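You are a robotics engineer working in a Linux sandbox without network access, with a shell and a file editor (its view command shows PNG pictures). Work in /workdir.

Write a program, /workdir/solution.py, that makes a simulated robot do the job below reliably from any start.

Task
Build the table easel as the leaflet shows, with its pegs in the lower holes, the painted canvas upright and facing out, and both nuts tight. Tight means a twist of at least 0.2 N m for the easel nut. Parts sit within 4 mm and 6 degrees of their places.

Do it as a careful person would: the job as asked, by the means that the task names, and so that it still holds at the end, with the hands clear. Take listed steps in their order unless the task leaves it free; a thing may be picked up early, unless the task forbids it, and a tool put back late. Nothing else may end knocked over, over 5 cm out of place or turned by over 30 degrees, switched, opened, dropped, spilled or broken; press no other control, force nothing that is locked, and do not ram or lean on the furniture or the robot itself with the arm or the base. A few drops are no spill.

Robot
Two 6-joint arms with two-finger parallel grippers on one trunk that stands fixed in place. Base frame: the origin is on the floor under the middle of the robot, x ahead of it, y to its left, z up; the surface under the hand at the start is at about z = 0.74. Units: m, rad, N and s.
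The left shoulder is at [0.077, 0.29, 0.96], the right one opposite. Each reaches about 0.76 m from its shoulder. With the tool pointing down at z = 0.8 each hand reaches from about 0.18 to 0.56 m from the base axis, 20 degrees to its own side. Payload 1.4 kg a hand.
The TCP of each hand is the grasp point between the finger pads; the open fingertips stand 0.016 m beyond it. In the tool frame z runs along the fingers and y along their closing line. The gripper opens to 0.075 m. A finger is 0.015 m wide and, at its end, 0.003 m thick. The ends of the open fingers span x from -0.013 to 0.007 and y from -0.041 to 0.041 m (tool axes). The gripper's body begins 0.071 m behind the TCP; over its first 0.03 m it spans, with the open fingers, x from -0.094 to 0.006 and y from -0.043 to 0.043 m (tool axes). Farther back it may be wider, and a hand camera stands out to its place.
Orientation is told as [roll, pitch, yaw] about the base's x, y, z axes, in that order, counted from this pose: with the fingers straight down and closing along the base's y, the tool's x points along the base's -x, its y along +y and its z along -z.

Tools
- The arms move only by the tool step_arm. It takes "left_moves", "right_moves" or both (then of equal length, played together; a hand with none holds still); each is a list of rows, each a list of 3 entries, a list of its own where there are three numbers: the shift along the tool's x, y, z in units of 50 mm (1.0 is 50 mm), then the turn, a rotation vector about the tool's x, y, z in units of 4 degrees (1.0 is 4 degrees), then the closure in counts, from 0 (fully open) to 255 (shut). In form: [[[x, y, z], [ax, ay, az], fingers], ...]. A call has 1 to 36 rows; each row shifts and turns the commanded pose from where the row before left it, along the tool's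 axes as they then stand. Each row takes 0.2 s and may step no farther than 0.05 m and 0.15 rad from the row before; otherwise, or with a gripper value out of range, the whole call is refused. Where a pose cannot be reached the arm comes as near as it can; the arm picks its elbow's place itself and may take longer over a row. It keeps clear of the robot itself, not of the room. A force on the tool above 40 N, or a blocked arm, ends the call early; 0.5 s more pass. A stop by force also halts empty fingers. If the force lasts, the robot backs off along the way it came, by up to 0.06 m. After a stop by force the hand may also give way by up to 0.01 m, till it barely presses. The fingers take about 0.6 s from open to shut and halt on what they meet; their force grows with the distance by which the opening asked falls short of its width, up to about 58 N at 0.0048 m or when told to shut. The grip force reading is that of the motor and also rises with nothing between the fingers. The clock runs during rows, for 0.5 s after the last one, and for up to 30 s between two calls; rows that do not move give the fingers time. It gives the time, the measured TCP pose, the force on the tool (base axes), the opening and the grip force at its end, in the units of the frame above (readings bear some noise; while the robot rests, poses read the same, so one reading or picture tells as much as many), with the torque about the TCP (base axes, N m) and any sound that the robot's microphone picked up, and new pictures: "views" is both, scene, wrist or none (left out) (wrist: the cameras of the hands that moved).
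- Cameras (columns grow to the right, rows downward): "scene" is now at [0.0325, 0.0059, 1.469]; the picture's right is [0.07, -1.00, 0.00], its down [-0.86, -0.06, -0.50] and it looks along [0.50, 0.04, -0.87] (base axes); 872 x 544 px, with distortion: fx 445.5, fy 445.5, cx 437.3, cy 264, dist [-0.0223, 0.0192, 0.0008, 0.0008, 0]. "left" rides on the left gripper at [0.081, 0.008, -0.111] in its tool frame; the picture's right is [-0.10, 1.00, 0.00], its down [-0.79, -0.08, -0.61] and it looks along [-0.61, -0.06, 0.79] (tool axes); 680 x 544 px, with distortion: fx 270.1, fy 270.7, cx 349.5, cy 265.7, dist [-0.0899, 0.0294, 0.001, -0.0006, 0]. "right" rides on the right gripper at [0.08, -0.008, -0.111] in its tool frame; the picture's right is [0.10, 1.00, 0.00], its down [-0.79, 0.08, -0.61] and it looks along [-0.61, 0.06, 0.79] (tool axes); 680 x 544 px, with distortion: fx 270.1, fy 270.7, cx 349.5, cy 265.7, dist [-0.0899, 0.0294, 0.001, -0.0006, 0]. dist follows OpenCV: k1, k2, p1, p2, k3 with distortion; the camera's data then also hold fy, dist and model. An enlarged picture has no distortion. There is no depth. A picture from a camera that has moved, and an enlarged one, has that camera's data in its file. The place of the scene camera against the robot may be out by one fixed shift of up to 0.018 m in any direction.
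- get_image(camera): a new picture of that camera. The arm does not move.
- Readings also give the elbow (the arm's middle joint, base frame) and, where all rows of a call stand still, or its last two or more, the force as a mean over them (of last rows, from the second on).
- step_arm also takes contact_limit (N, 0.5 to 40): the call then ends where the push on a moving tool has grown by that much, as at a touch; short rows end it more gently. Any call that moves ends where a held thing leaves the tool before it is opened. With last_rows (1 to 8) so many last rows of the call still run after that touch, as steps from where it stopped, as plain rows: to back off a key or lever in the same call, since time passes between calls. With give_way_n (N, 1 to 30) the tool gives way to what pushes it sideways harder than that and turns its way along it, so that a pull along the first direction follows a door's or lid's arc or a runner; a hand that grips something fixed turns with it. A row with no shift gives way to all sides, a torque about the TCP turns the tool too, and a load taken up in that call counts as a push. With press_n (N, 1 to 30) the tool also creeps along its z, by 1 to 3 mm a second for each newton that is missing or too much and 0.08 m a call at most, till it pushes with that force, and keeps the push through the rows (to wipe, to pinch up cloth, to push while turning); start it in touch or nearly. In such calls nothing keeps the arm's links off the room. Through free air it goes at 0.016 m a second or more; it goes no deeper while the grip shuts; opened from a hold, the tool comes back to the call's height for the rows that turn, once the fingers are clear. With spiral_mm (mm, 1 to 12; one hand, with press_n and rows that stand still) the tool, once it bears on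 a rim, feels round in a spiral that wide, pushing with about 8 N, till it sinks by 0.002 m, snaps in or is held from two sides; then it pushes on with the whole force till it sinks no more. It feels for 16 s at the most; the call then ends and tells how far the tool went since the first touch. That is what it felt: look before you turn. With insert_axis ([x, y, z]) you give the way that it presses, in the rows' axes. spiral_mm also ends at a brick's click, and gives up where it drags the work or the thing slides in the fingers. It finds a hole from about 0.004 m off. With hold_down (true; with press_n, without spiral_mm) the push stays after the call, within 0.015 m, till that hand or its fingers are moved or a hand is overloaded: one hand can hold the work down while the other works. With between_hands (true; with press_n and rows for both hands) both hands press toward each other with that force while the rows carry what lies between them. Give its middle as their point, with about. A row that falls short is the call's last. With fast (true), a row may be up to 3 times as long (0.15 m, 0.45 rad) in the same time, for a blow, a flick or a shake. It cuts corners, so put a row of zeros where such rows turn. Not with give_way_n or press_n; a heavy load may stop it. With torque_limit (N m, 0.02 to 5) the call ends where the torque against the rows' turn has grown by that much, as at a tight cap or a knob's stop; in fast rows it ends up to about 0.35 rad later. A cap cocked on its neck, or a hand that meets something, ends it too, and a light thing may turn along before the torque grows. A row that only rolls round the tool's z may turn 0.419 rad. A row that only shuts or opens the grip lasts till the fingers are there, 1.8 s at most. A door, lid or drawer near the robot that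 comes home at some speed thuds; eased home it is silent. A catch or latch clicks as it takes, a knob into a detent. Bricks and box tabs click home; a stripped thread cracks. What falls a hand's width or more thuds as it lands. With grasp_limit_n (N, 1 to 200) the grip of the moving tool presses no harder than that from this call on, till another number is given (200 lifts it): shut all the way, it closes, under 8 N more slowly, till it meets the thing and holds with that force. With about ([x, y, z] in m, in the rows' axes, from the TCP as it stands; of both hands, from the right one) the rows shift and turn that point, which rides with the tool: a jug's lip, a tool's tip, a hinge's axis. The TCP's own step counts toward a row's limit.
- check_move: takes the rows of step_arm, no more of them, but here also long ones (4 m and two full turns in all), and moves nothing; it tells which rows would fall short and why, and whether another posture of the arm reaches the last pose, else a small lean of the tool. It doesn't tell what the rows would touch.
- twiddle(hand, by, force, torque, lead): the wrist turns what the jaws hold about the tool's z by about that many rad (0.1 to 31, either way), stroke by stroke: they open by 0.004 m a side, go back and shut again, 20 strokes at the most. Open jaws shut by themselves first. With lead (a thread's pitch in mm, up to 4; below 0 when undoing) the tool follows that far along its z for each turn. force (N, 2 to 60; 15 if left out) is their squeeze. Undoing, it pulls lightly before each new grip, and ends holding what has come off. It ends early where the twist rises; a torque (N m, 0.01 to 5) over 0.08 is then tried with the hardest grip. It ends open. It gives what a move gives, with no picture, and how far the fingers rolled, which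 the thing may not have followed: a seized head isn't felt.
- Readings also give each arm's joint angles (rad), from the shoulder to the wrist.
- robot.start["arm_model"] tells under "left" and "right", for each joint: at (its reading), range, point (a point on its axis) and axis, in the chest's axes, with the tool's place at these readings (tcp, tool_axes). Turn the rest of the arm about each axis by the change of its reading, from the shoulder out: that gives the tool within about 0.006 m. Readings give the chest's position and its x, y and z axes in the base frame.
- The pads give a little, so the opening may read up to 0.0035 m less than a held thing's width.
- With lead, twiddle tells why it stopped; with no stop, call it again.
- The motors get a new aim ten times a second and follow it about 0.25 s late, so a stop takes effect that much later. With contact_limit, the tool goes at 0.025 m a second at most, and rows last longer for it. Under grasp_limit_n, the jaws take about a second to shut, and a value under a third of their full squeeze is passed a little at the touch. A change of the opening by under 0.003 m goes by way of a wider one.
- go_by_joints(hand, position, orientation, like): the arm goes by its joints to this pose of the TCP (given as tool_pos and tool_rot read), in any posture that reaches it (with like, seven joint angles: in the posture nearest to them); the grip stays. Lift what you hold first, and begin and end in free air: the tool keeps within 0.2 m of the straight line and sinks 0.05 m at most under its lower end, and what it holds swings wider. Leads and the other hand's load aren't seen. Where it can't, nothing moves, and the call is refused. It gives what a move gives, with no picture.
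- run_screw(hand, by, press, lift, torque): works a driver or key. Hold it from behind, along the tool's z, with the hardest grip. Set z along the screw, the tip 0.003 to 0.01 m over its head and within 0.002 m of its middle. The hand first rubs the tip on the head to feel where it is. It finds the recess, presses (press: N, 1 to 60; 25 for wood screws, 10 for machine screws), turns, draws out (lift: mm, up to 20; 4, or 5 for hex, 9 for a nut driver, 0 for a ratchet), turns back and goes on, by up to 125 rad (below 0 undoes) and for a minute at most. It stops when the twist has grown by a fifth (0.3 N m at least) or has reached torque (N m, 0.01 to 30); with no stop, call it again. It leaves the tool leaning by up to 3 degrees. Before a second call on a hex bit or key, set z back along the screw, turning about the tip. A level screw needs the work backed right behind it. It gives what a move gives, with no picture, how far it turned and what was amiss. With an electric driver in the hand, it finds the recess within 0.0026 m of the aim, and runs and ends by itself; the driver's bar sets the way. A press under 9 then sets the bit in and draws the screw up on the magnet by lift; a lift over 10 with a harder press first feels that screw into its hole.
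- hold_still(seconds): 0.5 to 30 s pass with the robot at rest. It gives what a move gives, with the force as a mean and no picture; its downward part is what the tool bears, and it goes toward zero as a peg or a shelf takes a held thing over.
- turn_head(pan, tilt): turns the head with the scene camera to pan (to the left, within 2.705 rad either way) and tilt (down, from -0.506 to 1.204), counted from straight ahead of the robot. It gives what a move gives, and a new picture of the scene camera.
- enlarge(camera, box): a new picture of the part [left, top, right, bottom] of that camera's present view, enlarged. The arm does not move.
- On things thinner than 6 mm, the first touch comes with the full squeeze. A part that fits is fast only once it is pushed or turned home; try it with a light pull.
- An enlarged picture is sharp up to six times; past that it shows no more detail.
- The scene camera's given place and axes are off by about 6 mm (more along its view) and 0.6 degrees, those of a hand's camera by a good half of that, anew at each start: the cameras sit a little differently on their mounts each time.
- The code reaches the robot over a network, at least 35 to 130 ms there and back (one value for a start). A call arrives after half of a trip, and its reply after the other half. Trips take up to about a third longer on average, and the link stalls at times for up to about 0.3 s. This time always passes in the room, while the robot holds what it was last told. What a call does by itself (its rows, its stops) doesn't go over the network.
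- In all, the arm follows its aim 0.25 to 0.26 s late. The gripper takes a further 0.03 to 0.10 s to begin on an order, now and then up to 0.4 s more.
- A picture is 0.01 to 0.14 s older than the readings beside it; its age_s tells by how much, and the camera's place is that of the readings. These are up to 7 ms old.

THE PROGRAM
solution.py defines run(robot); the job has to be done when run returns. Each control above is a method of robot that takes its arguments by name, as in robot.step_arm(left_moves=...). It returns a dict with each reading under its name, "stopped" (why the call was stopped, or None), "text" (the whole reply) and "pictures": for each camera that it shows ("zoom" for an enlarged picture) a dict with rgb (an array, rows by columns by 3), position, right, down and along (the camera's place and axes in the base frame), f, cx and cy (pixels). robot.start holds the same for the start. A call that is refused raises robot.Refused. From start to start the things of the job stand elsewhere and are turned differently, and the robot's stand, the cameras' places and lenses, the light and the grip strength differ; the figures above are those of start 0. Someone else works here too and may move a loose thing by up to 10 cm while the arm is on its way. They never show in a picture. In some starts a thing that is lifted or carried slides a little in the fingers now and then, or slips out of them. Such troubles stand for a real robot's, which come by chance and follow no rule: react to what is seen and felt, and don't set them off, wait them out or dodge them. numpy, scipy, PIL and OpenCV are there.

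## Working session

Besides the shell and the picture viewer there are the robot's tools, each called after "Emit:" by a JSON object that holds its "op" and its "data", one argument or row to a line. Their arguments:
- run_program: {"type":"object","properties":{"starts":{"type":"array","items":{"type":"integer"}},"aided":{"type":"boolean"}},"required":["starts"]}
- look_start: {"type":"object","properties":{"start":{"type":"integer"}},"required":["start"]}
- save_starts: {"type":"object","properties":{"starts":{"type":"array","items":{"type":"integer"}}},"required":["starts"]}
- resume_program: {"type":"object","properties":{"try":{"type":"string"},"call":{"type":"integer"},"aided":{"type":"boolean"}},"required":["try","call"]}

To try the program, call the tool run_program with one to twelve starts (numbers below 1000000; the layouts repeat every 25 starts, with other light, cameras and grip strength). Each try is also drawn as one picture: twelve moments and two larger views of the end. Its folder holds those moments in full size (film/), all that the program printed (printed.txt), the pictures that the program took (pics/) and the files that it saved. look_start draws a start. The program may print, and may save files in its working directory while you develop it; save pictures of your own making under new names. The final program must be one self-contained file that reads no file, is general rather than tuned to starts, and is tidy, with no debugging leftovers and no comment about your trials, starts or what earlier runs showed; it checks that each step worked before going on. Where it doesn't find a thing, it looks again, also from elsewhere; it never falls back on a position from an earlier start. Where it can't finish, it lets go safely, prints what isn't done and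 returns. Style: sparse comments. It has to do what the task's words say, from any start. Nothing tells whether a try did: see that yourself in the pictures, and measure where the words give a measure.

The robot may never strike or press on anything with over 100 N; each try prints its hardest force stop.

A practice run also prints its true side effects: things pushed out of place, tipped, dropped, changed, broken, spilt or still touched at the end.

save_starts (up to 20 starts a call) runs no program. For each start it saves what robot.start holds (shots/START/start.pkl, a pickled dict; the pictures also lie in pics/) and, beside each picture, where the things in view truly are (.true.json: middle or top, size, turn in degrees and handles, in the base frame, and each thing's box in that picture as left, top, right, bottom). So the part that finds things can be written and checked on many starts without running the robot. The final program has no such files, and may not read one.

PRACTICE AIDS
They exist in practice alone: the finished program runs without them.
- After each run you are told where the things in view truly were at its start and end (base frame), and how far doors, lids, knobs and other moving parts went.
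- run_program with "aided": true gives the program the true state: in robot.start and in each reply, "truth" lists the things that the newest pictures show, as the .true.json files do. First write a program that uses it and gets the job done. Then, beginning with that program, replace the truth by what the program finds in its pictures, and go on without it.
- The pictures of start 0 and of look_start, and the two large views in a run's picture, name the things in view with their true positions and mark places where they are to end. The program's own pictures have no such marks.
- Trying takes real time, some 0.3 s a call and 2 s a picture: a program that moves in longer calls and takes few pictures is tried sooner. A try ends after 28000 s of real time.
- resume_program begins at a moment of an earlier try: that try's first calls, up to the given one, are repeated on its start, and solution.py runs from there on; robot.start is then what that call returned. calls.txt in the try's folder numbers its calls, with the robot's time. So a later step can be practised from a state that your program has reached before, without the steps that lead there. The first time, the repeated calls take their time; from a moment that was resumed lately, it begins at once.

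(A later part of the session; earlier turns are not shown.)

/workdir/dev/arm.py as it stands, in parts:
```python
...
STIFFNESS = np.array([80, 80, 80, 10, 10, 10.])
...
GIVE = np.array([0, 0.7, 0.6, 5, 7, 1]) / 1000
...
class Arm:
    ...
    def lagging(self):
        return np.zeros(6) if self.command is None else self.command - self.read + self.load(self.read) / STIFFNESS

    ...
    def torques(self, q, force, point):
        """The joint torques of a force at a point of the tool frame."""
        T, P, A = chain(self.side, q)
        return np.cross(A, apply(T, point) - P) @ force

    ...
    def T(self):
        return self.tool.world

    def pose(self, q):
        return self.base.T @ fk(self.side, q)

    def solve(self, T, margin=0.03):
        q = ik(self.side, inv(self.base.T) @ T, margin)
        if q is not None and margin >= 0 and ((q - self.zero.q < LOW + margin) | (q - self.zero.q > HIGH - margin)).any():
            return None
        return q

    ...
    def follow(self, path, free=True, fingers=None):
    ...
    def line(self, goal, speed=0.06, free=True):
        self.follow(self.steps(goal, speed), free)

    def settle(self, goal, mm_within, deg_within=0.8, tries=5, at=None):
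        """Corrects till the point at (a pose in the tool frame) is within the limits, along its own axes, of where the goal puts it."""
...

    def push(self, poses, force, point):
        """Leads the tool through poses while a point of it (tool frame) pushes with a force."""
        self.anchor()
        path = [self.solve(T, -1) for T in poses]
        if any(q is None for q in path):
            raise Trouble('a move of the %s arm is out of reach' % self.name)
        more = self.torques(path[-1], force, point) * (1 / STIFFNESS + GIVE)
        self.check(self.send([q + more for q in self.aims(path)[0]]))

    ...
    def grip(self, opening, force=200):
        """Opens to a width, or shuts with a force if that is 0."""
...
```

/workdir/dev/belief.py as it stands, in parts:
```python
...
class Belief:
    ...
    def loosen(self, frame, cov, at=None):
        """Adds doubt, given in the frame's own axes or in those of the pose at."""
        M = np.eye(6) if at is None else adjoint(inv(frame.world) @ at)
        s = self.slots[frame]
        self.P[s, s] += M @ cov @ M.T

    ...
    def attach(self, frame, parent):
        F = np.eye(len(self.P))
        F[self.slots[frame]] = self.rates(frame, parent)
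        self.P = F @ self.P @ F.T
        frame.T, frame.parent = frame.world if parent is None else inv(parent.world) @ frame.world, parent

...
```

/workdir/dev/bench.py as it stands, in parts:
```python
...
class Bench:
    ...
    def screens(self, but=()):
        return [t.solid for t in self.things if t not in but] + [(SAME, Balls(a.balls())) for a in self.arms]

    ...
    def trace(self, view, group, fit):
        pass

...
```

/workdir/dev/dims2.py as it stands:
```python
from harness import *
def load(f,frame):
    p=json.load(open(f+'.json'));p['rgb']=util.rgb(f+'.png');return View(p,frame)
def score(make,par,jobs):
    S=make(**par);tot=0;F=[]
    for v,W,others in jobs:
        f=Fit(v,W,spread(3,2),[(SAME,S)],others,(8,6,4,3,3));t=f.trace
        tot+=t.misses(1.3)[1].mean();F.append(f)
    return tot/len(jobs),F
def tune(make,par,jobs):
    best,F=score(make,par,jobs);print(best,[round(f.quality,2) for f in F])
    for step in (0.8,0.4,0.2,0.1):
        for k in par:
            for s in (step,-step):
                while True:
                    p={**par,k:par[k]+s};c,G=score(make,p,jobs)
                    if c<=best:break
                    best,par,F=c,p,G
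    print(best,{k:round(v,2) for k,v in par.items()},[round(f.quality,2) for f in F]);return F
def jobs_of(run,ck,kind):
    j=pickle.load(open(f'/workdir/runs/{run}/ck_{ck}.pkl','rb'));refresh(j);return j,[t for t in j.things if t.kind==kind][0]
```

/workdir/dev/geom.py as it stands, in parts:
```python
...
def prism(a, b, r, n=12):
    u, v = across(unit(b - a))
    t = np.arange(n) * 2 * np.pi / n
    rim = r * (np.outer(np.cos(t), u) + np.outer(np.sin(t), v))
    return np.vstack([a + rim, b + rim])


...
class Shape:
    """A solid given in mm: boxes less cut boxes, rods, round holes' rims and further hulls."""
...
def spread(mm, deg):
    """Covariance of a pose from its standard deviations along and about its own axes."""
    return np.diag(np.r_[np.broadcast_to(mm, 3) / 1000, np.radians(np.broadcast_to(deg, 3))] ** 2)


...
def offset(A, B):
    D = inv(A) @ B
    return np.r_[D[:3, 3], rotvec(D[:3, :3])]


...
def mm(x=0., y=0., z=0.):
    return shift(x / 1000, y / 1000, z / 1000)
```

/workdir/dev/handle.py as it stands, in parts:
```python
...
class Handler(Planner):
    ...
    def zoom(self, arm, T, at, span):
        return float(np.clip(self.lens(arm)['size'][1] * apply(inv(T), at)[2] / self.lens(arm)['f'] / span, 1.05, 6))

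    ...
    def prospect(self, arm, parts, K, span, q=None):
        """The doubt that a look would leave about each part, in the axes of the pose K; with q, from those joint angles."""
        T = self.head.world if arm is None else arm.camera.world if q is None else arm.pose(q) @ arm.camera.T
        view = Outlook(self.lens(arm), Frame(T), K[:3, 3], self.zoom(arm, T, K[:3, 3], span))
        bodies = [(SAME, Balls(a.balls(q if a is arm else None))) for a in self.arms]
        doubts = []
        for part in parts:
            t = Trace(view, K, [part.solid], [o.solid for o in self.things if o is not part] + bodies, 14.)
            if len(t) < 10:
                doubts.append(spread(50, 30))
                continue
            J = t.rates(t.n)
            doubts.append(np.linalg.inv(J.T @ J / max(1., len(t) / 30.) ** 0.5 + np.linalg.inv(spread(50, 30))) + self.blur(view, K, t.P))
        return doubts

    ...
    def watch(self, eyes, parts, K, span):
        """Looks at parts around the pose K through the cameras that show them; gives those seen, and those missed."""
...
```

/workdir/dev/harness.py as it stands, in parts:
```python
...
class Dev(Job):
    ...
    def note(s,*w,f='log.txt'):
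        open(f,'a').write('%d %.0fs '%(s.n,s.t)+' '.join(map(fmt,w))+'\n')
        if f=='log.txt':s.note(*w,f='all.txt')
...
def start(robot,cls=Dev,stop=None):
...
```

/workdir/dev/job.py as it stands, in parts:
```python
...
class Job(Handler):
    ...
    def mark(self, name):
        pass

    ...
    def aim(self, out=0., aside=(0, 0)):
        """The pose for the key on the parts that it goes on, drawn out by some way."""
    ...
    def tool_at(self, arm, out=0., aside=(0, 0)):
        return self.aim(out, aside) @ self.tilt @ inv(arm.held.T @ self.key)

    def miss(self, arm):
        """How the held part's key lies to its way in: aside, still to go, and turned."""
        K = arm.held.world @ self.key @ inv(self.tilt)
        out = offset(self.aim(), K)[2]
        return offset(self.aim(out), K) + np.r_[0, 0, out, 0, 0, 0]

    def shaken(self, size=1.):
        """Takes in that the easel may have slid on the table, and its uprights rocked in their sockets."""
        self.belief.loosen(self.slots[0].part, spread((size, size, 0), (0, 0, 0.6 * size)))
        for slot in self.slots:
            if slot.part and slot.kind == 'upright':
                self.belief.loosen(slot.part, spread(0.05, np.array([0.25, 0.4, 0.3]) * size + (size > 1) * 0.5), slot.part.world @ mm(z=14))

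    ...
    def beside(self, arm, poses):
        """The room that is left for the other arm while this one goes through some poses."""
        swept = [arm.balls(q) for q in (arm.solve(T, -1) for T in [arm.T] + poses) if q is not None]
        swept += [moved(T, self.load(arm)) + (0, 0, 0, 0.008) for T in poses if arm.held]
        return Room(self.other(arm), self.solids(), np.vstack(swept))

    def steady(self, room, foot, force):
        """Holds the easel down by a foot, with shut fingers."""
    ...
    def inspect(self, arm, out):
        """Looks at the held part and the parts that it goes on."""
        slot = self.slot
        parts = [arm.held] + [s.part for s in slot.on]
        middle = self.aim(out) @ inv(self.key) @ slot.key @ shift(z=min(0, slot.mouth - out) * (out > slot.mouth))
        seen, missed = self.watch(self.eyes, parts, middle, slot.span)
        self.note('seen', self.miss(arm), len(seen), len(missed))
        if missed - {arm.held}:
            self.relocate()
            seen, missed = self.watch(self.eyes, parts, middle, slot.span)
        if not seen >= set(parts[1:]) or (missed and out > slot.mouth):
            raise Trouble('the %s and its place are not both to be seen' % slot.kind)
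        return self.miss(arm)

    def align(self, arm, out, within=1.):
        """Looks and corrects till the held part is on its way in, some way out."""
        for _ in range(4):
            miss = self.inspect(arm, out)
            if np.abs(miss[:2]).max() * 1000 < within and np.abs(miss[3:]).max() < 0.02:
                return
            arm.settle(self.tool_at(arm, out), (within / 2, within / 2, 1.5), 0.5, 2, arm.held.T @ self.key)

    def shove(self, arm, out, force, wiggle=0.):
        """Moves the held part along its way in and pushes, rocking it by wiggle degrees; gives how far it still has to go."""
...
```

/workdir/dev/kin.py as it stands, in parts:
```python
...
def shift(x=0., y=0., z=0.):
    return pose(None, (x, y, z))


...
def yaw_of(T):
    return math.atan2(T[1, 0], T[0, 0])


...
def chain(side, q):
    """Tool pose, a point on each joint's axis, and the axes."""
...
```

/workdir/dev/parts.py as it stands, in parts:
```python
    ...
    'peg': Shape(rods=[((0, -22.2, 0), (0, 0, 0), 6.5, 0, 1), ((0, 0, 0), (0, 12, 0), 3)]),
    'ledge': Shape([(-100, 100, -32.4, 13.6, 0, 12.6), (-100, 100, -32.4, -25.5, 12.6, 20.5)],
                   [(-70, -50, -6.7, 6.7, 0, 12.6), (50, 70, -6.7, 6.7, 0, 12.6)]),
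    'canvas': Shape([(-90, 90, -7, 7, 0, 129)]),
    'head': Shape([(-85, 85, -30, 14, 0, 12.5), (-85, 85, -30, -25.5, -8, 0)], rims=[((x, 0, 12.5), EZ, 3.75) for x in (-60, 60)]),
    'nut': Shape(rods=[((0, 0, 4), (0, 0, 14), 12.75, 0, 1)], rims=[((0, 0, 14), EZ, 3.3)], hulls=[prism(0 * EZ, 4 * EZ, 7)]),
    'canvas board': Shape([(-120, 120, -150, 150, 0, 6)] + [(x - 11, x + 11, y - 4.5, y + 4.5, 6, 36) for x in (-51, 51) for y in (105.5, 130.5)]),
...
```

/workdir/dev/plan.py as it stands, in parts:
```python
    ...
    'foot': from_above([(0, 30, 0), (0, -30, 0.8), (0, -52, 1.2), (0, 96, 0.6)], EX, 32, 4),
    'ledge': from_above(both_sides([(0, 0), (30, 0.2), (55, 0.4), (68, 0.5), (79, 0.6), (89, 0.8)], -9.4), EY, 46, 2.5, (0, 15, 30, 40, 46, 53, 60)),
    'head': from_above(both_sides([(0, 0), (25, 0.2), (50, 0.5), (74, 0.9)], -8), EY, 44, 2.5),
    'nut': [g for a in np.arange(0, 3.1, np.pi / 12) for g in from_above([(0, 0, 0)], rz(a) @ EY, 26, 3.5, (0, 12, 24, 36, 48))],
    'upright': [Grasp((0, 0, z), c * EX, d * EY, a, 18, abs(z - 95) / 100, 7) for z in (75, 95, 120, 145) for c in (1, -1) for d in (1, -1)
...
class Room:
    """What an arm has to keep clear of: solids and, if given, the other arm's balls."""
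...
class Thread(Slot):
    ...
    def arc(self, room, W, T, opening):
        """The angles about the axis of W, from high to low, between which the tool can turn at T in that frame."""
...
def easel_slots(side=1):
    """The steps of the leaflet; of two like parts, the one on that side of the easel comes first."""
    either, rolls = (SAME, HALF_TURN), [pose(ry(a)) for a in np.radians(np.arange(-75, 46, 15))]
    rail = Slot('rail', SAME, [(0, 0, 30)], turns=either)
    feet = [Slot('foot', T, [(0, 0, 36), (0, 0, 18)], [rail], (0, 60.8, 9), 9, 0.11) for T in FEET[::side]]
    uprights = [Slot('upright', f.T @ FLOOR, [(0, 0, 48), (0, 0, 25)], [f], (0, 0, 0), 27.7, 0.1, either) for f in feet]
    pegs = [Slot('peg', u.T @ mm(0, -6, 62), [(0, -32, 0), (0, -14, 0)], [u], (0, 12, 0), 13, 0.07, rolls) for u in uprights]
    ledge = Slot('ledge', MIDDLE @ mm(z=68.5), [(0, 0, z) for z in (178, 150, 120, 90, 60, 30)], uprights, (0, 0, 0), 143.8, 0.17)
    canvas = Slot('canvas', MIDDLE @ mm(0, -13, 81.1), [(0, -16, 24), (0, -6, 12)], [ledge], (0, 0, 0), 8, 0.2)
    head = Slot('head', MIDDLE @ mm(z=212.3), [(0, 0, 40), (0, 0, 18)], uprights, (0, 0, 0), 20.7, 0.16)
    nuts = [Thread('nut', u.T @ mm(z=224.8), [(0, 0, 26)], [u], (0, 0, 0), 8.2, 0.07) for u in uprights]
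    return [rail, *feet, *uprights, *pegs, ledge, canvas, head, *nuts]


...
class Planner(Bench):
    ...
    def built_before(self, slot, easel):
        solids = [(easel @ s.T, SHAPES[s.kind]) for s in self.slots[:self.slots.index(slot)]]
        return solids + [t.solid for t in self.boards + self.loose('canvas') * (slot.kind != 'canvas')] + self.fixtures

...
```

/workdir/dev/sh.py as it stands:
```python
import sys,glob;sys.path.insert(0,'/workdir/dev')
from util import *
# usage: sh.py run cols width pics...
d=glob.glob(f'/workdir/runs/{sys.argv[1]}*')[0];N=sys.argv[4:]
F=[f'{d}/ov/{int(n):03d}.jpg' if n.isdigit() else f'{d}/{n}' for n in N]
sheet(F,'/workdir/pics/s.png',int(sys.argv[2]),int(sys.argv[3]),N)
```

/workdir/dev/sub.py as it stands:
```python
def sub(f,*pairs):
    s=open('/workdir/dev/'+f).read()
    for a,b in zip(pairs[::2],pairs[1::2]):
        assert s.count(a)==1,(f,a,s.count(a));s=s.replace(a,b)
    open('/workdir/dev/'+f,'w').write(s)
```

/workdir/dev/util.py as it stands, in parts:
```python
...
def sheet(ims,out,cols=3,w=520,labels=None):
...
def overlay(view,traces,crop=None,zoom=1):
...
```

View /workdir/pics/s.png

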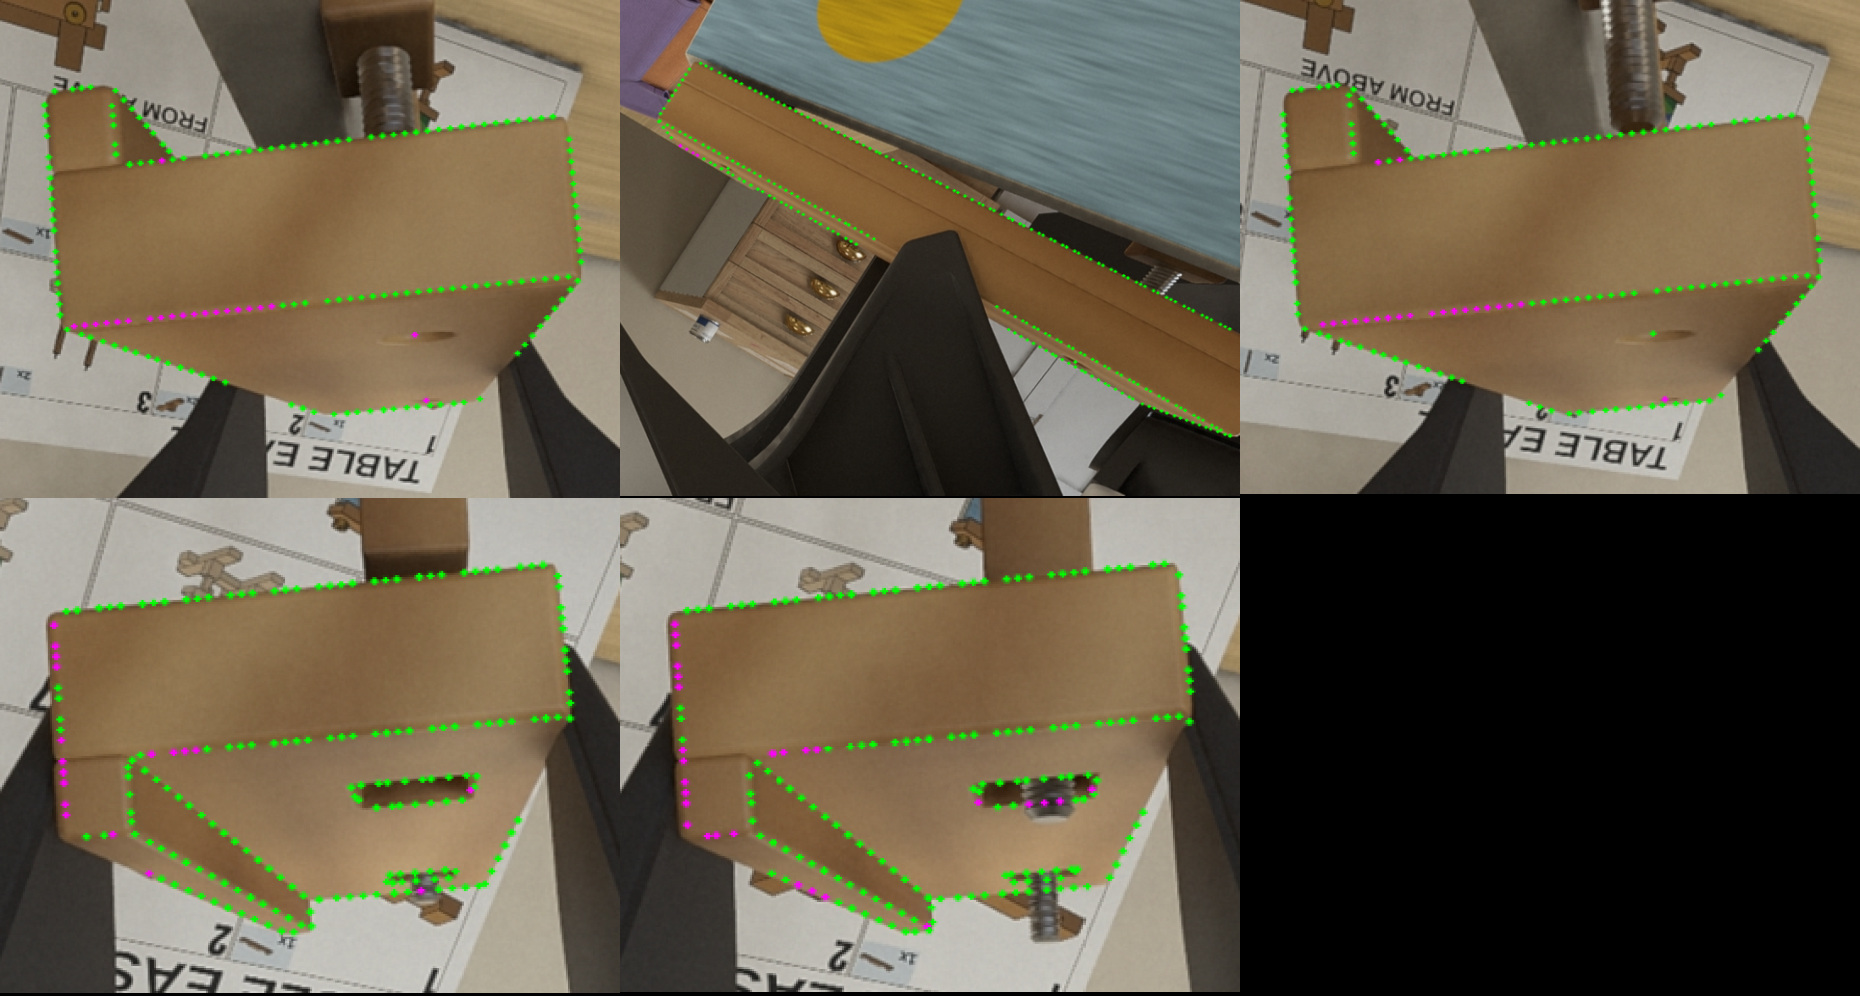

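```bash
cd /workdir/dev; python - <<'E'
from sub import sub
sub('parts.py',"""Shape([(-100, 100, -32.4, 13.6, 0, 12.6), (-100, 100, -32.4, -25.5, 12.6, 20.5)],
                   [(-70, -50, -6.7, 6.7, 0, 12.6), (50, 70, -6.7, 6.7, 0, 12.6)]),""","""Shape([(-100, 100, -31.9, 13.9, 0, 13.8), (-100, 100, -31.9, -26, 13.8, 20.8)],
                   [(-70, -50, -6.9, 6.9, 0, 13.8), (50, 70, -6.9, 6.9, 0, 13.8)]),""",
"Shape([(-85, 85, -30, 14, 0, 12.5), (-85, 85, -30, -25.5, -8, 0)], rims=[((x, 0, 12.5), EZ, 3.75) for x in (-60, 60)])",
"Shape([(-85, 85, -29.9, 13.9, 0, 13.8), (-85, 85, -29.9, -24.1, -7, 0)], rims=[((x, 0, 13.8), EZ, 3.75) for x in (-60, 60)])")
sub('plan.py',"mm(0, -13, 81.1)","mm(0, -13, 82.5)","u.T @ mm(z=224.8), [(0, 0, 26)], [u], (0, 0, 0), 8.2, 0.07)","u.T @ mm(z=226.4), [(0, 0, 26)], [u], (0, 0, 0), 6.6, 0.07)",
"(89, 0.8)], -9.4)","(89, 0.8)], -9)","EY, 26, 3.5,","EY, 25.7, 3.5,")
sub('job.py',"if not seen >= set(parts[1:]) or","if not seen >= ({self.base.part} if self.base else set(parts[1:])) or")
sub('arm.py','''    def push(self, poses, force, point):
        """Leads the tool through poses while a point of it (tool frame) pushes with a force."""''','''    def push(self, poses, force, point, moment=np.zeros(3)):
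        """Leads the tool through poses while a point of it (tool frame) pushes with a force and twists with a moment."""''',
"more = self.torques(path[-1], force, point) * (1 / STIFFNESS + GIVE)","more = (self.torques(path[-1], force, point) + chain(self.side, path[-1])[2] @ moment) * (1 / STIFFNESS + GIVE)")
E
cd /workdir; cat > solution.py <<'E'
import sys;sys.path.insert(0,'/workdir/dev')
from harness import *
class X(Dev):
    def state(s,arm,tag,T0):
        K=s.aim();d=offset(K,arm.T@inv(T0));ax=K[:3,2];A=chain(arm.side,arm.q)[2]
        D=inv(K)@arm.T@inv(T0)
        s.note(tag,'xyz',np.round(D[:3,3]*1e3,1),'yaw %.1f'%math.degrees(yaw_of(D)),'lagNm',np.round(arm.lagging()*STIFFNESS,2).tolist(),'A.ax',np.round(A@ax,1).tolist(),'M %.2f'%(np.array(s.reply[arm.name+'_moment'])@ax),'F',arm.force,'w %.1f'%(arm.opening*1e3),s.reply[arm.name+'_grasp_force'])
    def peek(s,arm,nut,slot,eyes):
        s.belief.loosen(nut,spread((.2,.2,1.5),(.5,.5,0)));s.shaken(.5)
        head=s.slots[9].part
        seen,missed=s.watch(eyes,[nut,head,slot.on[0].part],nut.world,0.07)
        s.note('peek',len(seen),len(missed),np.round((inv(head.world)@nut.world)[:3,3]*1e3,1),offset(s.aim(),nut.world))
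    def lay_nut(s,arm,slot):
        nut,T0,m=arm.held,inv(arm.held.T),slot.mouth
        room=Room(arm,s.built_before(slot,s.easel));hi,lo=slot.arc(room,s.aim(),T0,0.036);span=hi-lo-0.15
        s.note('arc',hi,lo)
        arm.line(s.tool_at(arm,m+.003),.03);s.align(arm,m+.003,.7);T0=inv(nut.T)
        s.note('settle',arm.settle(s.tool_at(arm,m+.002),(.4,.4,1.5),.5,4,nut.T))
        arm.line(s.tool_at(arm,m-.002),.015,False);s.state(arm,'peck',T0)
        s.shove(arm,m-.002,1.5);s.state(arm,'push',T0);s.inspect(arm,m)
        def path(a,b,z0,z1):
            n=int(abs(a-b)/.13)+1
            return [s.aim(z0+(z1-z0)*k/n)@pose(rz(a+(b-a)*k/n))@T0 for k in range(1,n+1)]
        z=s.miss(arm)[2]
        arm.push(path(0,-span,z,z-.0005),-1.5*s.aim()[:3,2],nut.T[:3,3]);s.state(arm,'first',T0)
        s.watch(s.eyes,[nut,slot.on[0].part],nut.world,.07);s.state(arm,'first',T0)
        z=s.miss(arm)[2]
        arm.push(path(-span,-span,z,z)*2,0*EZ,nut.T[:3,3])
        s.belief.attach(nut,slot.on[0].part);arm.held=None;arm.grip(.037);nut.T=nut.T@pose(rz(span))
        s.peek(arm,nut,slot,s.eyes)
        for k in range(26):
            z=max(0,(inv(s.aim())@nut.world)[2,3])
            arm.follow([arm.solve(T,-1) for T in path(-span,0,z,z)]);s.state(arm,'back',T0)
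            if k<3 or k%3==0:s.peek(arm,nut,slot,s.eyes if k<3 else [arm]);z=max(0,(inv(s.aim())@nut.world)[2,3])
            if k==2:
                r=s.beside(arm,path(0,-span,z,z));s.note('steady',s.steady(r,slot.on[0].on[0].part,14))
            arm.settle(s.aim(z)@T0,1,1,2,inv(T0))
            arm.grip(0,8);s.state(arm,'grip',T0)
            arm.push(path(0,-span,z,z-.0004),0*EZ,(0,0,0));s.state(arm,'stroke%d'%k,T0)
            tight=abs(arm.lagging()[5])>.02
            arm.grip(.037);nut.T=nut.T@shift(z=-.0004)
            if tight:break
        arm.follow([arm.solve(T,-1) for T in path(-span,0,0,0)]);s.peek(arm,nut,slot,[arm]);arm.settle(s.aim()@T0,1,1,2,inv(T0))
        s.mark('seated')
        arm.grip(0,200);s.state(arm,'hard',T0)
        for tau in (.15,.25,.35,.45,.6,.8,1.,1.3):
            for _ in range(4):
                a=yaw_of(inv(s.aim())@arm.T@inv(T0))
                arm.push(path(a,a-.01,0,0)*3,0*EZ,(0,0,0),-tau*s.aim()[:3,2]);s.state(arm,'tau %.2f'%tau,T0)
                if a-yaw_of(inv(s.aim())@arm.T@inv(T0))<.01:break
            if a<-span+.2:break
        arm.grip(.037);s.peek(arm,nut,slot,[arm])
        raise KeyboardInterrupt
def run(robot):
    start(robot,X)
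E
export OMP_NUM_THREADS=1 OPENBLAS_NUM_THREADS=1; python -c "import solution"
```

```text
(no output)
```

Emit:
{"op": "resume_program", "data": {
  "try": "029_start4",
  "call": 536
}}

```text
start 4: the program ran to its end; ended at 1018 s after 62 calls; force stops 0; side effects: easel nut2 is still touched; picture: runs/030_start4/film.png
truly, at the start (base frame, m): easel cross rail middle [0.543, 0.031, 0.749], turned 57.0 degrees; easel foot middle [0.388, -0.153, 0.772], turned -95.0 degrees; easel upright middle [0.276, 0.332, 0.76], turned -1.0 degrees; ledge peg middle [0.313, -0.272, 0.752], turned -95.0 degrees; easel foot middle [0.383, -0.218, 0.772], turned -95.0 degrees; easel upright middle [0.326, 0.332, 0.76], turned -1.0 degrees; ledge peg middle [0.309, -0.326, 0.752], turned -95.0 degrees; easel ledge middle [0.445, 0.38, 0.764], turned 95.0 degrees; painted canvas middle [0.546, -0.261, 0.81], turned -95.0 degrees; easel head rail middle [0.582, 0.353, 0.751], turned -61.0 degrees; easel nut middle [0.489, -0.314, 0.753], turned -49.0 degrees; easel nut middle [0.429, -0.039, 0.747], turned -89.0 degrees; canvas board middle [0.428, -0.251, 0.758], turned -95.0 degrees; upright board middle [0.401, 0.331, 0.747], turned -91.0 degrees
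truly, at the end (base frame, m): easel cross rail middle [0.429, 0.089, 0.749], turned 21.0 degrees; easel foot middle [0.499, 0.075, 0.766], turned 21.0 degrees; easel upright middle [0.388, 0.033, 0.877], turned 21.0 degrees; easel foot middle [0.387, 0.033, 0.766], turned 21.0 degrees; easel upright middle [0.5, 0.076, 0.877], turned 20.0 degrees; easel ledge middle [0.449, 0.039, 0.841], turned 21.0 degrees; painted canvas middle [0.446, 0.048, 0.909], turned 21.0 degrees; easel head rail middle [0.441, 0.066, 0.976], turned 21.0 degrees; easel nut middle [0.493, -0.315, 0.753], turned -49.0 degrees; easel nut middle [0.49, 0.096, 0.999], turned 28.0 degrees; green rag middle [0.373, -0.693, 0.758], its own corners [[0.306, -0.755, 0.743], [0.342, -0.683, 0.741], [0.402, -0.565, 0.741], [0.363, -0.74, 0.744]], 27% lying open; upright board middle [0.401, 0.331, 0.747], turned -91.0 degrees; table easel leaflet middle [0.803, 0.041, 0.873], turned -95.0 degrees; canvas board middle [0.431, -0.251, 0.758], turned -95.0 degrees
~~~~^^^^^^^
  File "/workdir/dev/job.py", line 177, in inspect
    raise Trouble('the %s and its place are not both to be seen' % slot.kind)
arm.Trouble: the nut and its place are not both to be seen

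end 598 1018 s sim, 170 s real
```

```bash
cd /workdir/runs; cut -c1-150 030_start4/log.txt | grep -v '^ '; tail -32 030_start4/all.txt | grep pic | cut -c1-100; cd ..; n=$(ls runs/030_start4/ov | tail -1 | cut -c1-3); n=$((10#$n)); python dev/sh.py 030_start4 3 620 $((n-5)) $((n-4)) $((n-3)) $((n-2)) $((n-1)) $n
```

```text
536 929s RESUMED /workdir/runs/029_start4 536
539 931s seen [-1.1 0.2 19.6|0.4 0.5 -0.3] 3 0
544 934s seen [-1.0 2.0 22.5|0.4 0.3 0.1] 3 0
547 936s seen [-0.0 -0.1 22.6|-0.0 0.1 -0.1] 3 0
547 936s settle [0.1 -0.1 -1.1|0.0 0.1 -0.1]
548 938s peck [-0.6 2.1 15.3|0.3 0.1 -0.0]
551 939s seen [-0.6 1.7 21.5|0.4 0.2 0.0] 2 0
555 942s seen [-0.2 0.7 21.6|0.2 0.1 0.1] 2 0
559 947s settle [0.3 0.4 -0.7|0.1 0.0 0.1]
560 948s peck [-0.7 1.7 14.7|0.4 0.2 -0.0]
561 950s shove 0 1 0 [3.2 -2.8 0.9|-0.4 -0.8 0.2] [-0.2  0.2  4.6]
562 951s shove 0 0 0 [1.6 -1.8 1.5|-0.4 -0.4 0.1] [ 1.5 -2.   1.2]
567 956s placed [0.8 -0.3 0.6|3.2 -0.1 -0.3]
567 956s MARK done head 21:00:37 cpu 3
567 956s fetch nut left 1.95 27 [-0.0031  0.0114  0.0188] [ 0.1521 -0.5678 -0.809 ]
577 985s take nut [0.1 0.6 0.2|-0.2 0.3 0.1]
579 986s width 0.0244 0.0257
581 988s MARK holds nut 21:01:21 cpu 5
585 1005s vantage 10.89 8.829 16
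585 1005s MARK over nut 21:01:57 cpu 8
585 1005s arc 6.458 3.84
587 1007s seen [2.0 0.7 10.3|-0.0 0.5 0.0] 2 0
591 1011s seen [0.4 -0.4 8.9|0.0 -0.0 -0.1] 2 0
595 1015s settle [0.1 -0.1 -0.0|-0.0 -0.0 -0.0]
596 1017s peck xyz [ 2.2 -1.5  6.5] yaw 0.1 lagNm [-0.08, -0.06, 0.99, -0.03, -0.04, 0.05] A.ax [1.0, 0.1, 0.1, 0.1, 0.2, 0.8] M -0.03 F [ 1.4 -1.   3
597 1018s shove 4.6 1.5 0 [2.3 -1.1 6.3|-0.3 -0.6 0.1] [ 1.1 -0.9  2.9]
597 1018s push xyz [ 2.3 -1.1  6.3] yaw 0.1 lagNm [-0.01, 0.56, 1.3, 0.19, -0.24, -0.06] A.ax [1.0, 0.1, 0.1, 0.1, 0.2, 0.8] M -0.02 F [ 1.1 -0.9  2.9
598 1018s seen [2.4 -1.1 6.3|-0.3 -0.6 0.1] 1 0
598 1018s Traceback (most recent call last):
arm.Trouble: the nut and its place are not both to be seen

598 1018s MARK failed 21:02:28 cpu 8
587 1007s   pic 147 nut OK n88 q0.97 c0.4 [0.5 0.1 -0.1|-0.1 -0.0 0.0]
587 1007s   pic 147 upright OK n36 q0.80 c1.4 [-0.3 -0.3 -0.0|0.1 -0.5 -0.0]
591 1011s   pic 148 nut OK n87 q0.97 c0.2 [0.4 0.1 -0.1|-0.1 -0.0 0.0]
591 1011s   pic 148 upright OK n21 q0.75 c1.2 [0.1 0.1 -0.3|0.1 -0.2 -0.0]
598 1018s   pic 149 nut OK n87 q0.95 c0.2 [0.4 0.1 -0.1|-0.0 -0.0 -0.0]
```

View /workdir/pics/s.png

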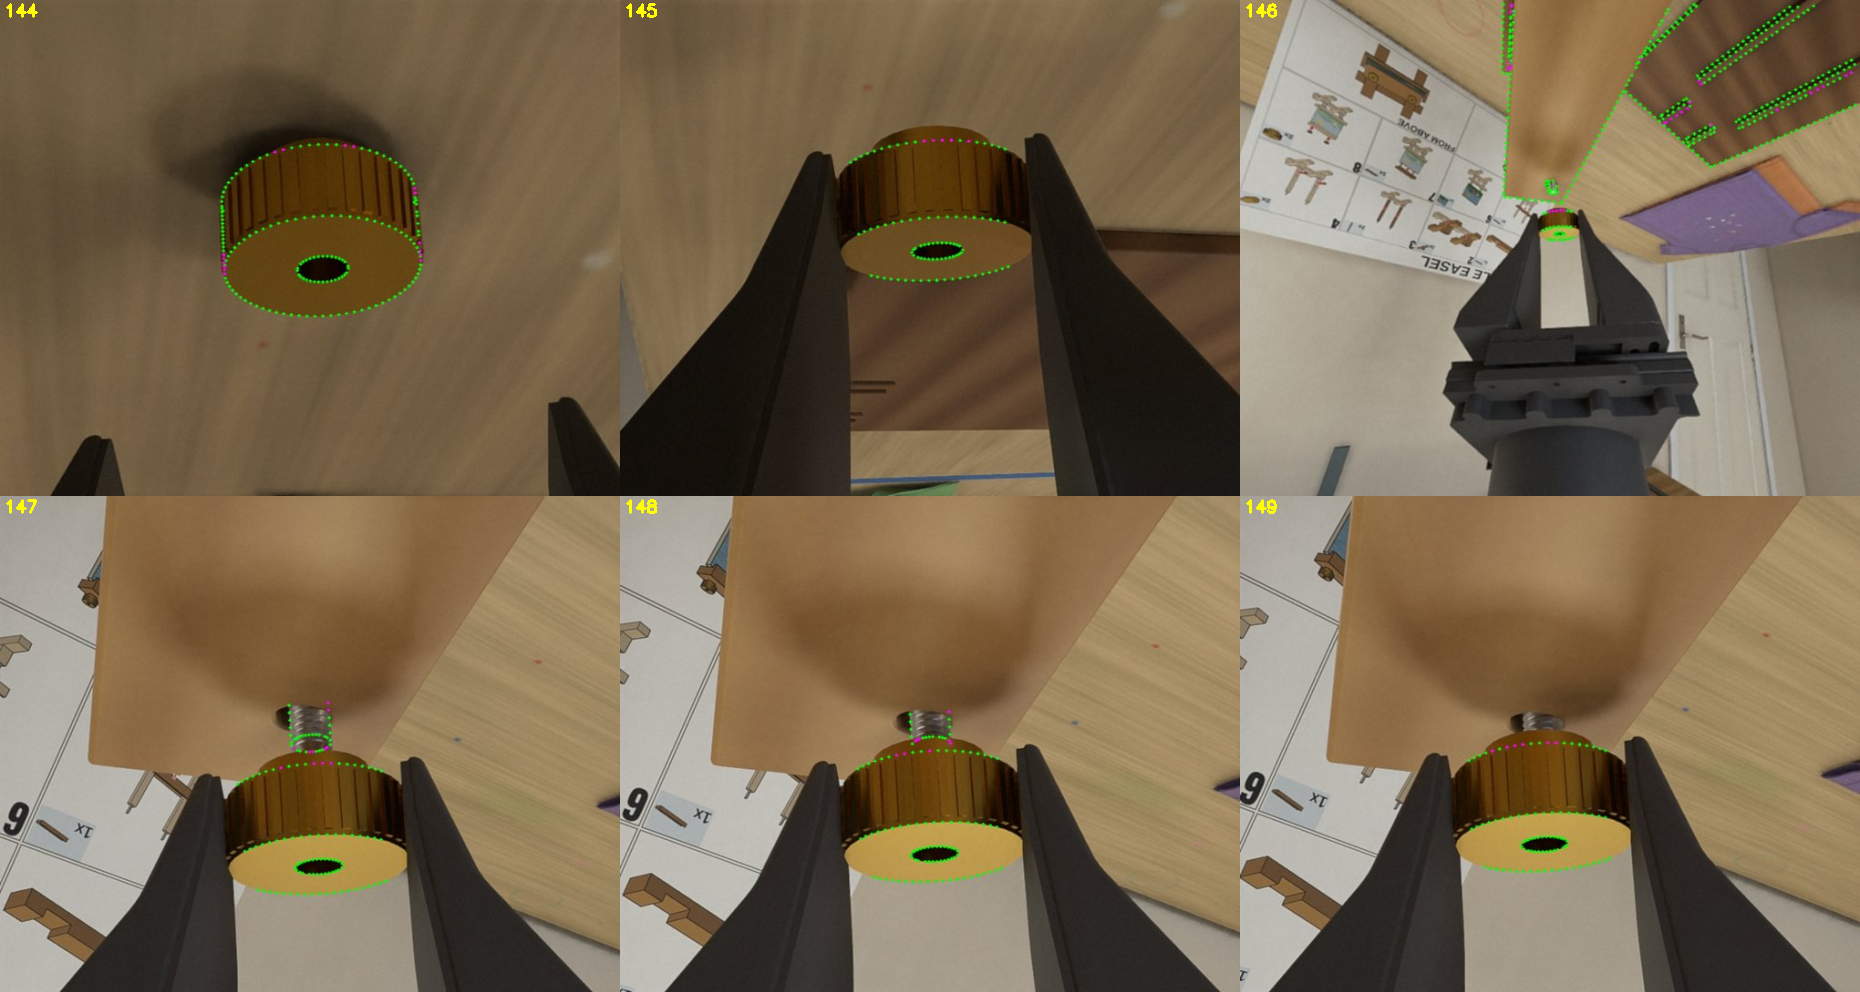

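```bash
cd /workdir/dev; python - <<'E'
from sub import sub
sub('parts.py',"Shape(rods=[((0, 0, 4), (0, 0, 14), 12.75, 0, 1)], rims=[((0, 0, 14), EZ, 3.3)], hulls=[prism(0 * EZ, 4 * EZ, 7)])","Shape(rods=[((0, 0, 4), (0, 0, 14), 12.75, 0, 1), ((0, 0, 0), (0, 0, 4), 8, 0)], rims=[((0, 0, 14), EZ, 3.3)])")
sub('handle.py',"""                doubts.append(spread(50, 30))
""","""                doubts.append(spread(50, 1.5))
""","+ np.linalg.inv(spread(50, 30))) +","+ np.linalg.inv(spread(50, 1.5))) +")
E
cd /workdir; cat > /tmp/d.py <<'E'
import sys;sys.path.insert(0,'/workdir/dev')
from dims2 import *
R='030_start4';P=f'/workdir/runs/{R}/pics/'
def nut(r=12.75,z=4,b=8,h=3.3):return Shape(rods=[((0,0,z),(0,0,14),r,0,1),((0,0,0),(0,0,z),b,0)],rims=[((0,0,14),EZ,h)])
j,_=jobs_of(R,598,'nut');L,Rr=j.arms;h=L.held;o=j.screens([h]);Z=sorted(glob.glob(P+'*zoom.png'))
J=[(load(f[:-4],L.camera),h.world,o[-2:]) for f in Z[-4:]]
for b in (7,8,9):F=tune(nut,dict(z=4,b=b,h=3.3),J)
util.sheet([util.overlay(f.trace.view,[f.trace],25) for f in F[:2]],'/workdir/pics/s.png',2,620)
E
export OMP_NUM_THREADS=1 OPENBLAS_NUM_THREADS=1; python /tmp/d.py; sed -i 's/s.shove(arm,m-.002,1.5);s.state(arm,.push.,T0);s.inspect(arm,m)/s.shove(arm,m-.0005,1.5);s.state(arm,"push",T0);s.watch(s.eyes,[nut,slot.on[0].part],nut.world,.07);s.state(arm,"seen",T0)/; s/arm.line(s.tool_at(arm,m-.002),.015,False)/arm.line(s.tool_at(arm,m-.001),.015,False)/; s/arm.line(s.tool_at(arm,m+.003),.03);s.align(arm,m+.003,.7)/arm.line(s.tool_at(arm,m+.005),.03);s.align(arm,m+.005,.9)/' solution.py
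```

```text
0.73886171332841 [np.float64(0.83), np.float64(0.82), np.float64(0.82), np.float64(0.79)]
0.8749115522383748 {'z': 4.1, 'b': 7.9, 'h': 3.2} [np.float64(0.97), np.float64(0.98), np.float64(0.98), np.float64(0.97)]
0.8636820073157736 [np.float64(0.98), np.float64(0.98), np.float64(0.98), np.float64(0.97)]
0.8782949786256216 {'z': 4.1, 'b': 8, 'h': 3.2} [np.float64(0.97), np.float64(0.95), np.float64(0.98), np.float64(0.97)]
0.6947112741837194 [np.float64(0.75), np.float64(0.76), np.float64(0.75), np.float64(0.8)]
0.8142423896336395 {'z': 2.2, 'b': 8.2, 'h': 3.2} [np.float64(0.88), np.float64(0.88), np.float64(0.88), np.float64(0.87)]
```

View /workdir/pics/s.png

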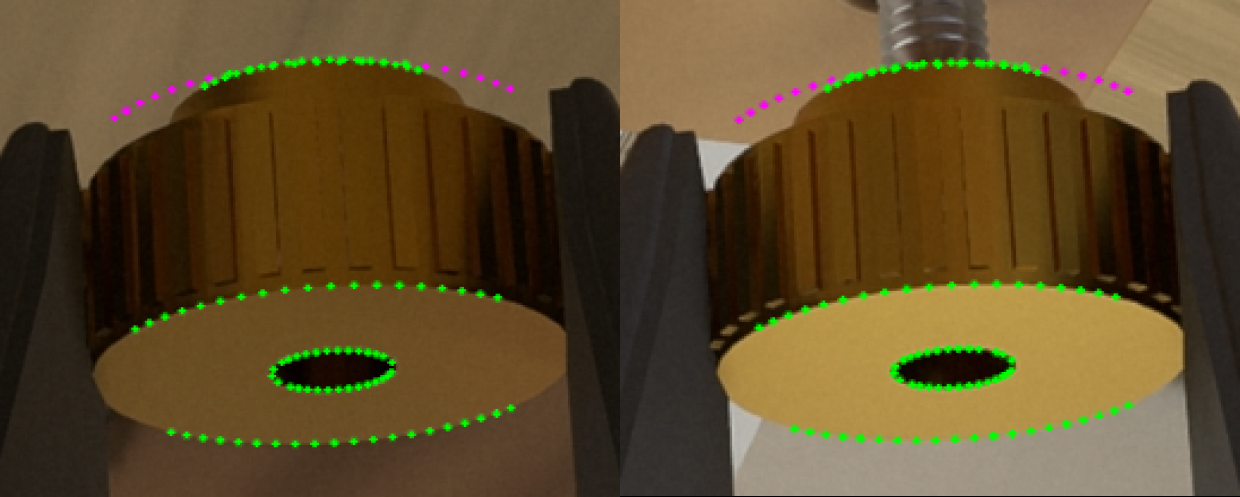

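Emit:
{"op": "resume_program", "data": {
  "try": "030_start4",
  "call": 581
}}

```text
start 4: the program ran to its end; ended at 1266 s after 153 calls; force stops 0; side effects: easel nut2 is still touched; picture: runs/031_start4/film.png
truly, at the start (base frame, m): easel cross rail middle [0.543, 0.031, 0.749], turned 57.0 degrees; easel foot middle [0.388, -0.153, 0.772], turned -95.0 degrees; easel upright middle [0.276, 0.332, 0.76], turned -1.0 degrees; ledge peg middle [0.313, -0.272, 0.752], turned -95.0 degrees; easel foot middle [0.383, -0.218, 0.772], turned -95.0 degrees; easel upright middle [0.326, 0.332, 0.76], turned -1.0 degrees; ledge peg middle [0.309, -0.326, 0.752], turned -95.0 degrees; easel ledge middle [0.445, 0.38, 0.764], turned 95.0 degrees; painted canvas middle [0.546, -0.261, 0.81], turned -95.0 degrees; easel head rail middle [0.582, 0.353, 0.751], turned -61.0 degrees; easel nut middle [0.489, -0.314, 0.753], turned -49.0 degrees; easel nut middle [0.429, -0.039, 0.747], turned -89.0 degrees; canvas board middle [0.428, -0.251, 0.758], turned -95.0 degrees; upright board middle [0.401, 0.331, 0.747], turned -91.0 degrees
truly, at the end (base frame, m): easel cross rail middle [0.43, 0.09, 0.749], turned 21.0 degrees; easel foot middle [0.5, 0.077, 0.766], turned 22.0 degrees; easel upright middle [0.39, 0.032, 0.878], turned 21.0 degrees; easel foot middle [0.387, 0.033, 0.766], turned 21.0 degrees; easel upright middle [0.503, 0.074, 0.878], turned 21.0 degrees; ledge peg middle [0.396, 0.013, 0.825], turned 25.0 degrees; easel ledge middle [0.451, 0.039, 0.841], turned 21.0 degrees; painted canvas middle [0.449, 0.045, 0.909], turned 21.0 degrees; easel head rail middle [0.446, 0.061, 0.978], turned 20.0 degrees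; easel nut middle [0.498, 0.092, 0.994], turned 61.0 degrees; canvas board middle [0.431, -0.251, 0.758], turned -95.0 degrees; table easel leaflet middle [0.803, 0.041, 0.873], turned -95.0 degrees; upright board middle [0.401, 0.331, 0.747], turned -91.0 degrees
%s arm was stopped: %s' % (self.name, reply['stopped']))
arm.Trouble: the left arm was stopped: stopped in row 14 (left hand): the held thing left the tool; the commanded pose is now the measured one

end 734 1266 s sim, 693 s real
```

```bash
cd /workdir/runs; cut -c1-190 031_start4/log.txt | grep -v -e '^ ' -e ' back ' -e ' grip ' | sed 's/A.ax \[[^]]*\] //' | head -120
```

```text
581 988s RESUMED /workdir/runs/030_start4 581
585 1005s vantage 2.414 1.257 16
589 1017s MARK over nut 21:07:52 cpu 3
589 1017s arc 6.458 3.84
593 1020s seen [0.0 0.6 9.1|0.5 0.4 0.2] 2 0
597 1024s settle [-0.0 0.9 -1.5|0.2 0.2 0.1]
598 1026s peck xyz [-1.8  0.8  6.8] yaw -0.1 lagNm [-0.15, -1.12, 0.12, -0.08, -0.03, -0.01] M 0.03 F [ 3.1 -1.2  0.3] w 24.4 50.2
599 1027s shove 6.1 1.5 0 [-0.6 1.5 6.0|0.2 0.0 0.0] [-2.3  1.8 -0.5]
599 1027s push xyz [-0.6  1.5  6. ] yaw 0.0 lagNm [0.19, 1.85, -0.92, 0.06, -0.19, 0.02] M 0.04 F [-2.3  1.8 -0.5] w 24.4 50.2
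600 1027s seen xyz [-0.6  1.5  6. ] yaw 0.0 lagNm [0.19, 1.85, -0.92, 0.06, -0.19, 0.02] M 0.04 F [-2.3  1.8 -0.5] w 24.4 50.2
601 1032s first xyz [-0.1  0.7  5.7] yaw -141.0 lagNm [0.11, 2.46, -2.05, 0.22, 0.04, -0.12] M 0.10 F [-3.8 -0.1 -1.4] w 24.4 49.6
602 1032s first xyz [0.4 0.5 5.7] yaw -141.6 lagNm [0.11, 2.46, -2.05, 0.22, 0.04, -0.12] M 0.10 F [-3.8 -0.1 -1.4] w 24.4 49.6
608 1035s peek 3 0 [59.3  1.9 19.2] [0.1 0.3 6.0|0.1 0.1 -0.3]
610 1042s anchor left [-2.0, 4.0, -7.0, 3.0, 1.0, 2.0] [-0.54, 0.45, -0.4, -0.47, 0.44, 1.23]
613 1042s peek 2 0 [59.5  1.6 19.1] [0.1 0.2 5.8|-0.2 0.2 -0.2]
617 1051s stroke0 xyz [ 0.1 -0.3  5.5] yaw -140.9 lagNm [0.39, 1.55, -1.78, 0.21, -0.09, -0.16] M 0.06 F [-3.8 -0.2 -0.2] w 25.4 10.1
623 1059s peek 2 0 [59.5  1.8 18.6] [0.1 0.3 5.4|-0.1 0.2 -0.1]
626 1066s stroke1 xyz [0.6 0.8 4.9] yaw -140.8 lagNm [0.16, 1.57, -1.89, 0.2, -0.09, -0.16] M 0.05 F [-4.9 -0.2 -0.4] w 24.8 8.9
632 1074s peek 2 0 [59.5  1.7 18.3] [0.1 0.2 5.0|-0.1 0.3 -0.1]
632 1074s steady right 1.149 [-0.0067 -0.0566  0.0321] [ 0.3536  0.6124 -0.7071]
639 1084s presses [-1.2 -0.3 -0.2|-0.0 -0.2 -0.0] [-1.8 -0.9 15.6]
639 1084s steady True
643 1093s stroke2 xyz [0.8 0.6 4.7] yaw -141.2 lagNm [0.28, 1.15, -1.16, 0.13, -0.1, -0.08] M 0.03 F [-3.8  0.1 -0.5] w 25.1 9.6
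648 1100s peek 2 0 [59.7  1.5 17.9] [0.1 0.2 4.7|-0.2 0.4 -0.1]
651 1107s stroke3 xyz [0.4 0.2 4.5] yaw -141.1 lagNm [0.25, 0.9, -0.67, 0.08, -0.07, -0.09] M 0.08 F [-4.5  0.2 -0.1] w 25.4 7.6
658 1121s stroke4 xyz [ 0.6 -0.   5.2] yaw -141.2 lagNm [0.24, 1.69, -1.68, 0.18, -0.07, -0.08] M 0.06 F [-3.7 -0.4 -0.1] w 24.8 11.6
665 1136s stroke5 xyz [ 0.5 -0.1  4.9] yaw -140.7 lagNm [0.14, 1.32, -1.06, 0.13, -0.04, -0.17] M 0.10 F [-0.7  0.  -0.4] w 24.8 10.6
670 1143s peek 2 0 [59.8  1.4 16.6] [0.1 0.2 3.4|-0.3 0.3 -0.1]
673 1150s stroke6 xyz [1.2 1.3 1.5] yaw -141.2 lagNm [0.27, 1.83, -2.63, 0.25, -0.14, -0.09] M 0.05 F [-3.7  0.4  1.3] w 25.7 9.5
680 1164s stroke7 xyz [0.5 0.9 3.1] yaw -141.2 lagNm [0.21, 1.73, -1.97, 0.18, -0.1, -0.09] M 0.03 F [-4.7 -0.4 -0.3] w 24.8 6.5
688 1179s stroke8 xyz [0.3 0.5 3.2] yaw -140.9 lagNm [0.25, 1.64, -1.68, 0.16, -0.09, -0.14] M 0.05 F [-0.8  0.3  0.1] w 24.8 10.1
693 1186s peek 2 0 [59.8  1.4 15.3] [0.1 0.2 2.1|-0.3 0.3 -0.1]
696 1194s stroke9 xyz [1.1 0.7 1.3] yaw -140.9 lagNm [0.17, 1.68, -2.19, 0.23, -0.09, -0.14] M 0.07 F [-4.1 -0.7 -0.3] w 25.7 9.1
703 1208s stroke10 xyz [1.3 1.2 0.8] yaw -141.1 lagNm [0.19, 1.19, -1.33, 0.14, -0.12, -0.08] M 0.03 F [-3.9 -0.2 -0.4] w 24.8 9.5
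707 1215s anchor left [-2.0, 6.0, -8.0, 4.0, 0.0, 1.0] [-0.54, 0.46, -0.39, -0.48, 0.44, 1.24]
710 1222s stroke11 xyz [0.8 0.6 1.3] yaw -141.0 lagNm [0.19, 1.28, -1.32, 0.14, -0.08, -0.11] M 0.05 F [-3.7 -0.6  0.1] w 25.1 6.7
715 1230s peek 2 0 [59.8  1.  14. ] [0.0 0.2 0.8|-0.3 0.2 -0.1]
718 1237s stroke12 xyz [1.1 0.2 0.8] yaw -141.2 lagNm [0.29, 0.9, -0.67, 0.09, -0.1, -0.07] M 0.05 F [ 0.1 -0.2 -0.7] w 25.7 7.5
725 1251s stroke13 xyz [ 2.2  1.8 -1.7] yaw -140.9 lagNm [0.04, 1.22, -1.88, 0.21, -0.11, -0.1] M 0.06 F [-4.4 -0.3 -0.2] w 25.1 5.9
734 1266s STOPPED step_arm stopped in row 14 (left hand): the held thing left the tool; the commanded pose is now the measured one
734 1266s Traceback (most recent call last):
arm.Trouble: the left arm was stopped: stopped in row 14 (left hand): the held thing left the tool; the commanded pose is now the measured one

734 1266s MARK failed 21:18:27 cpu 9
```

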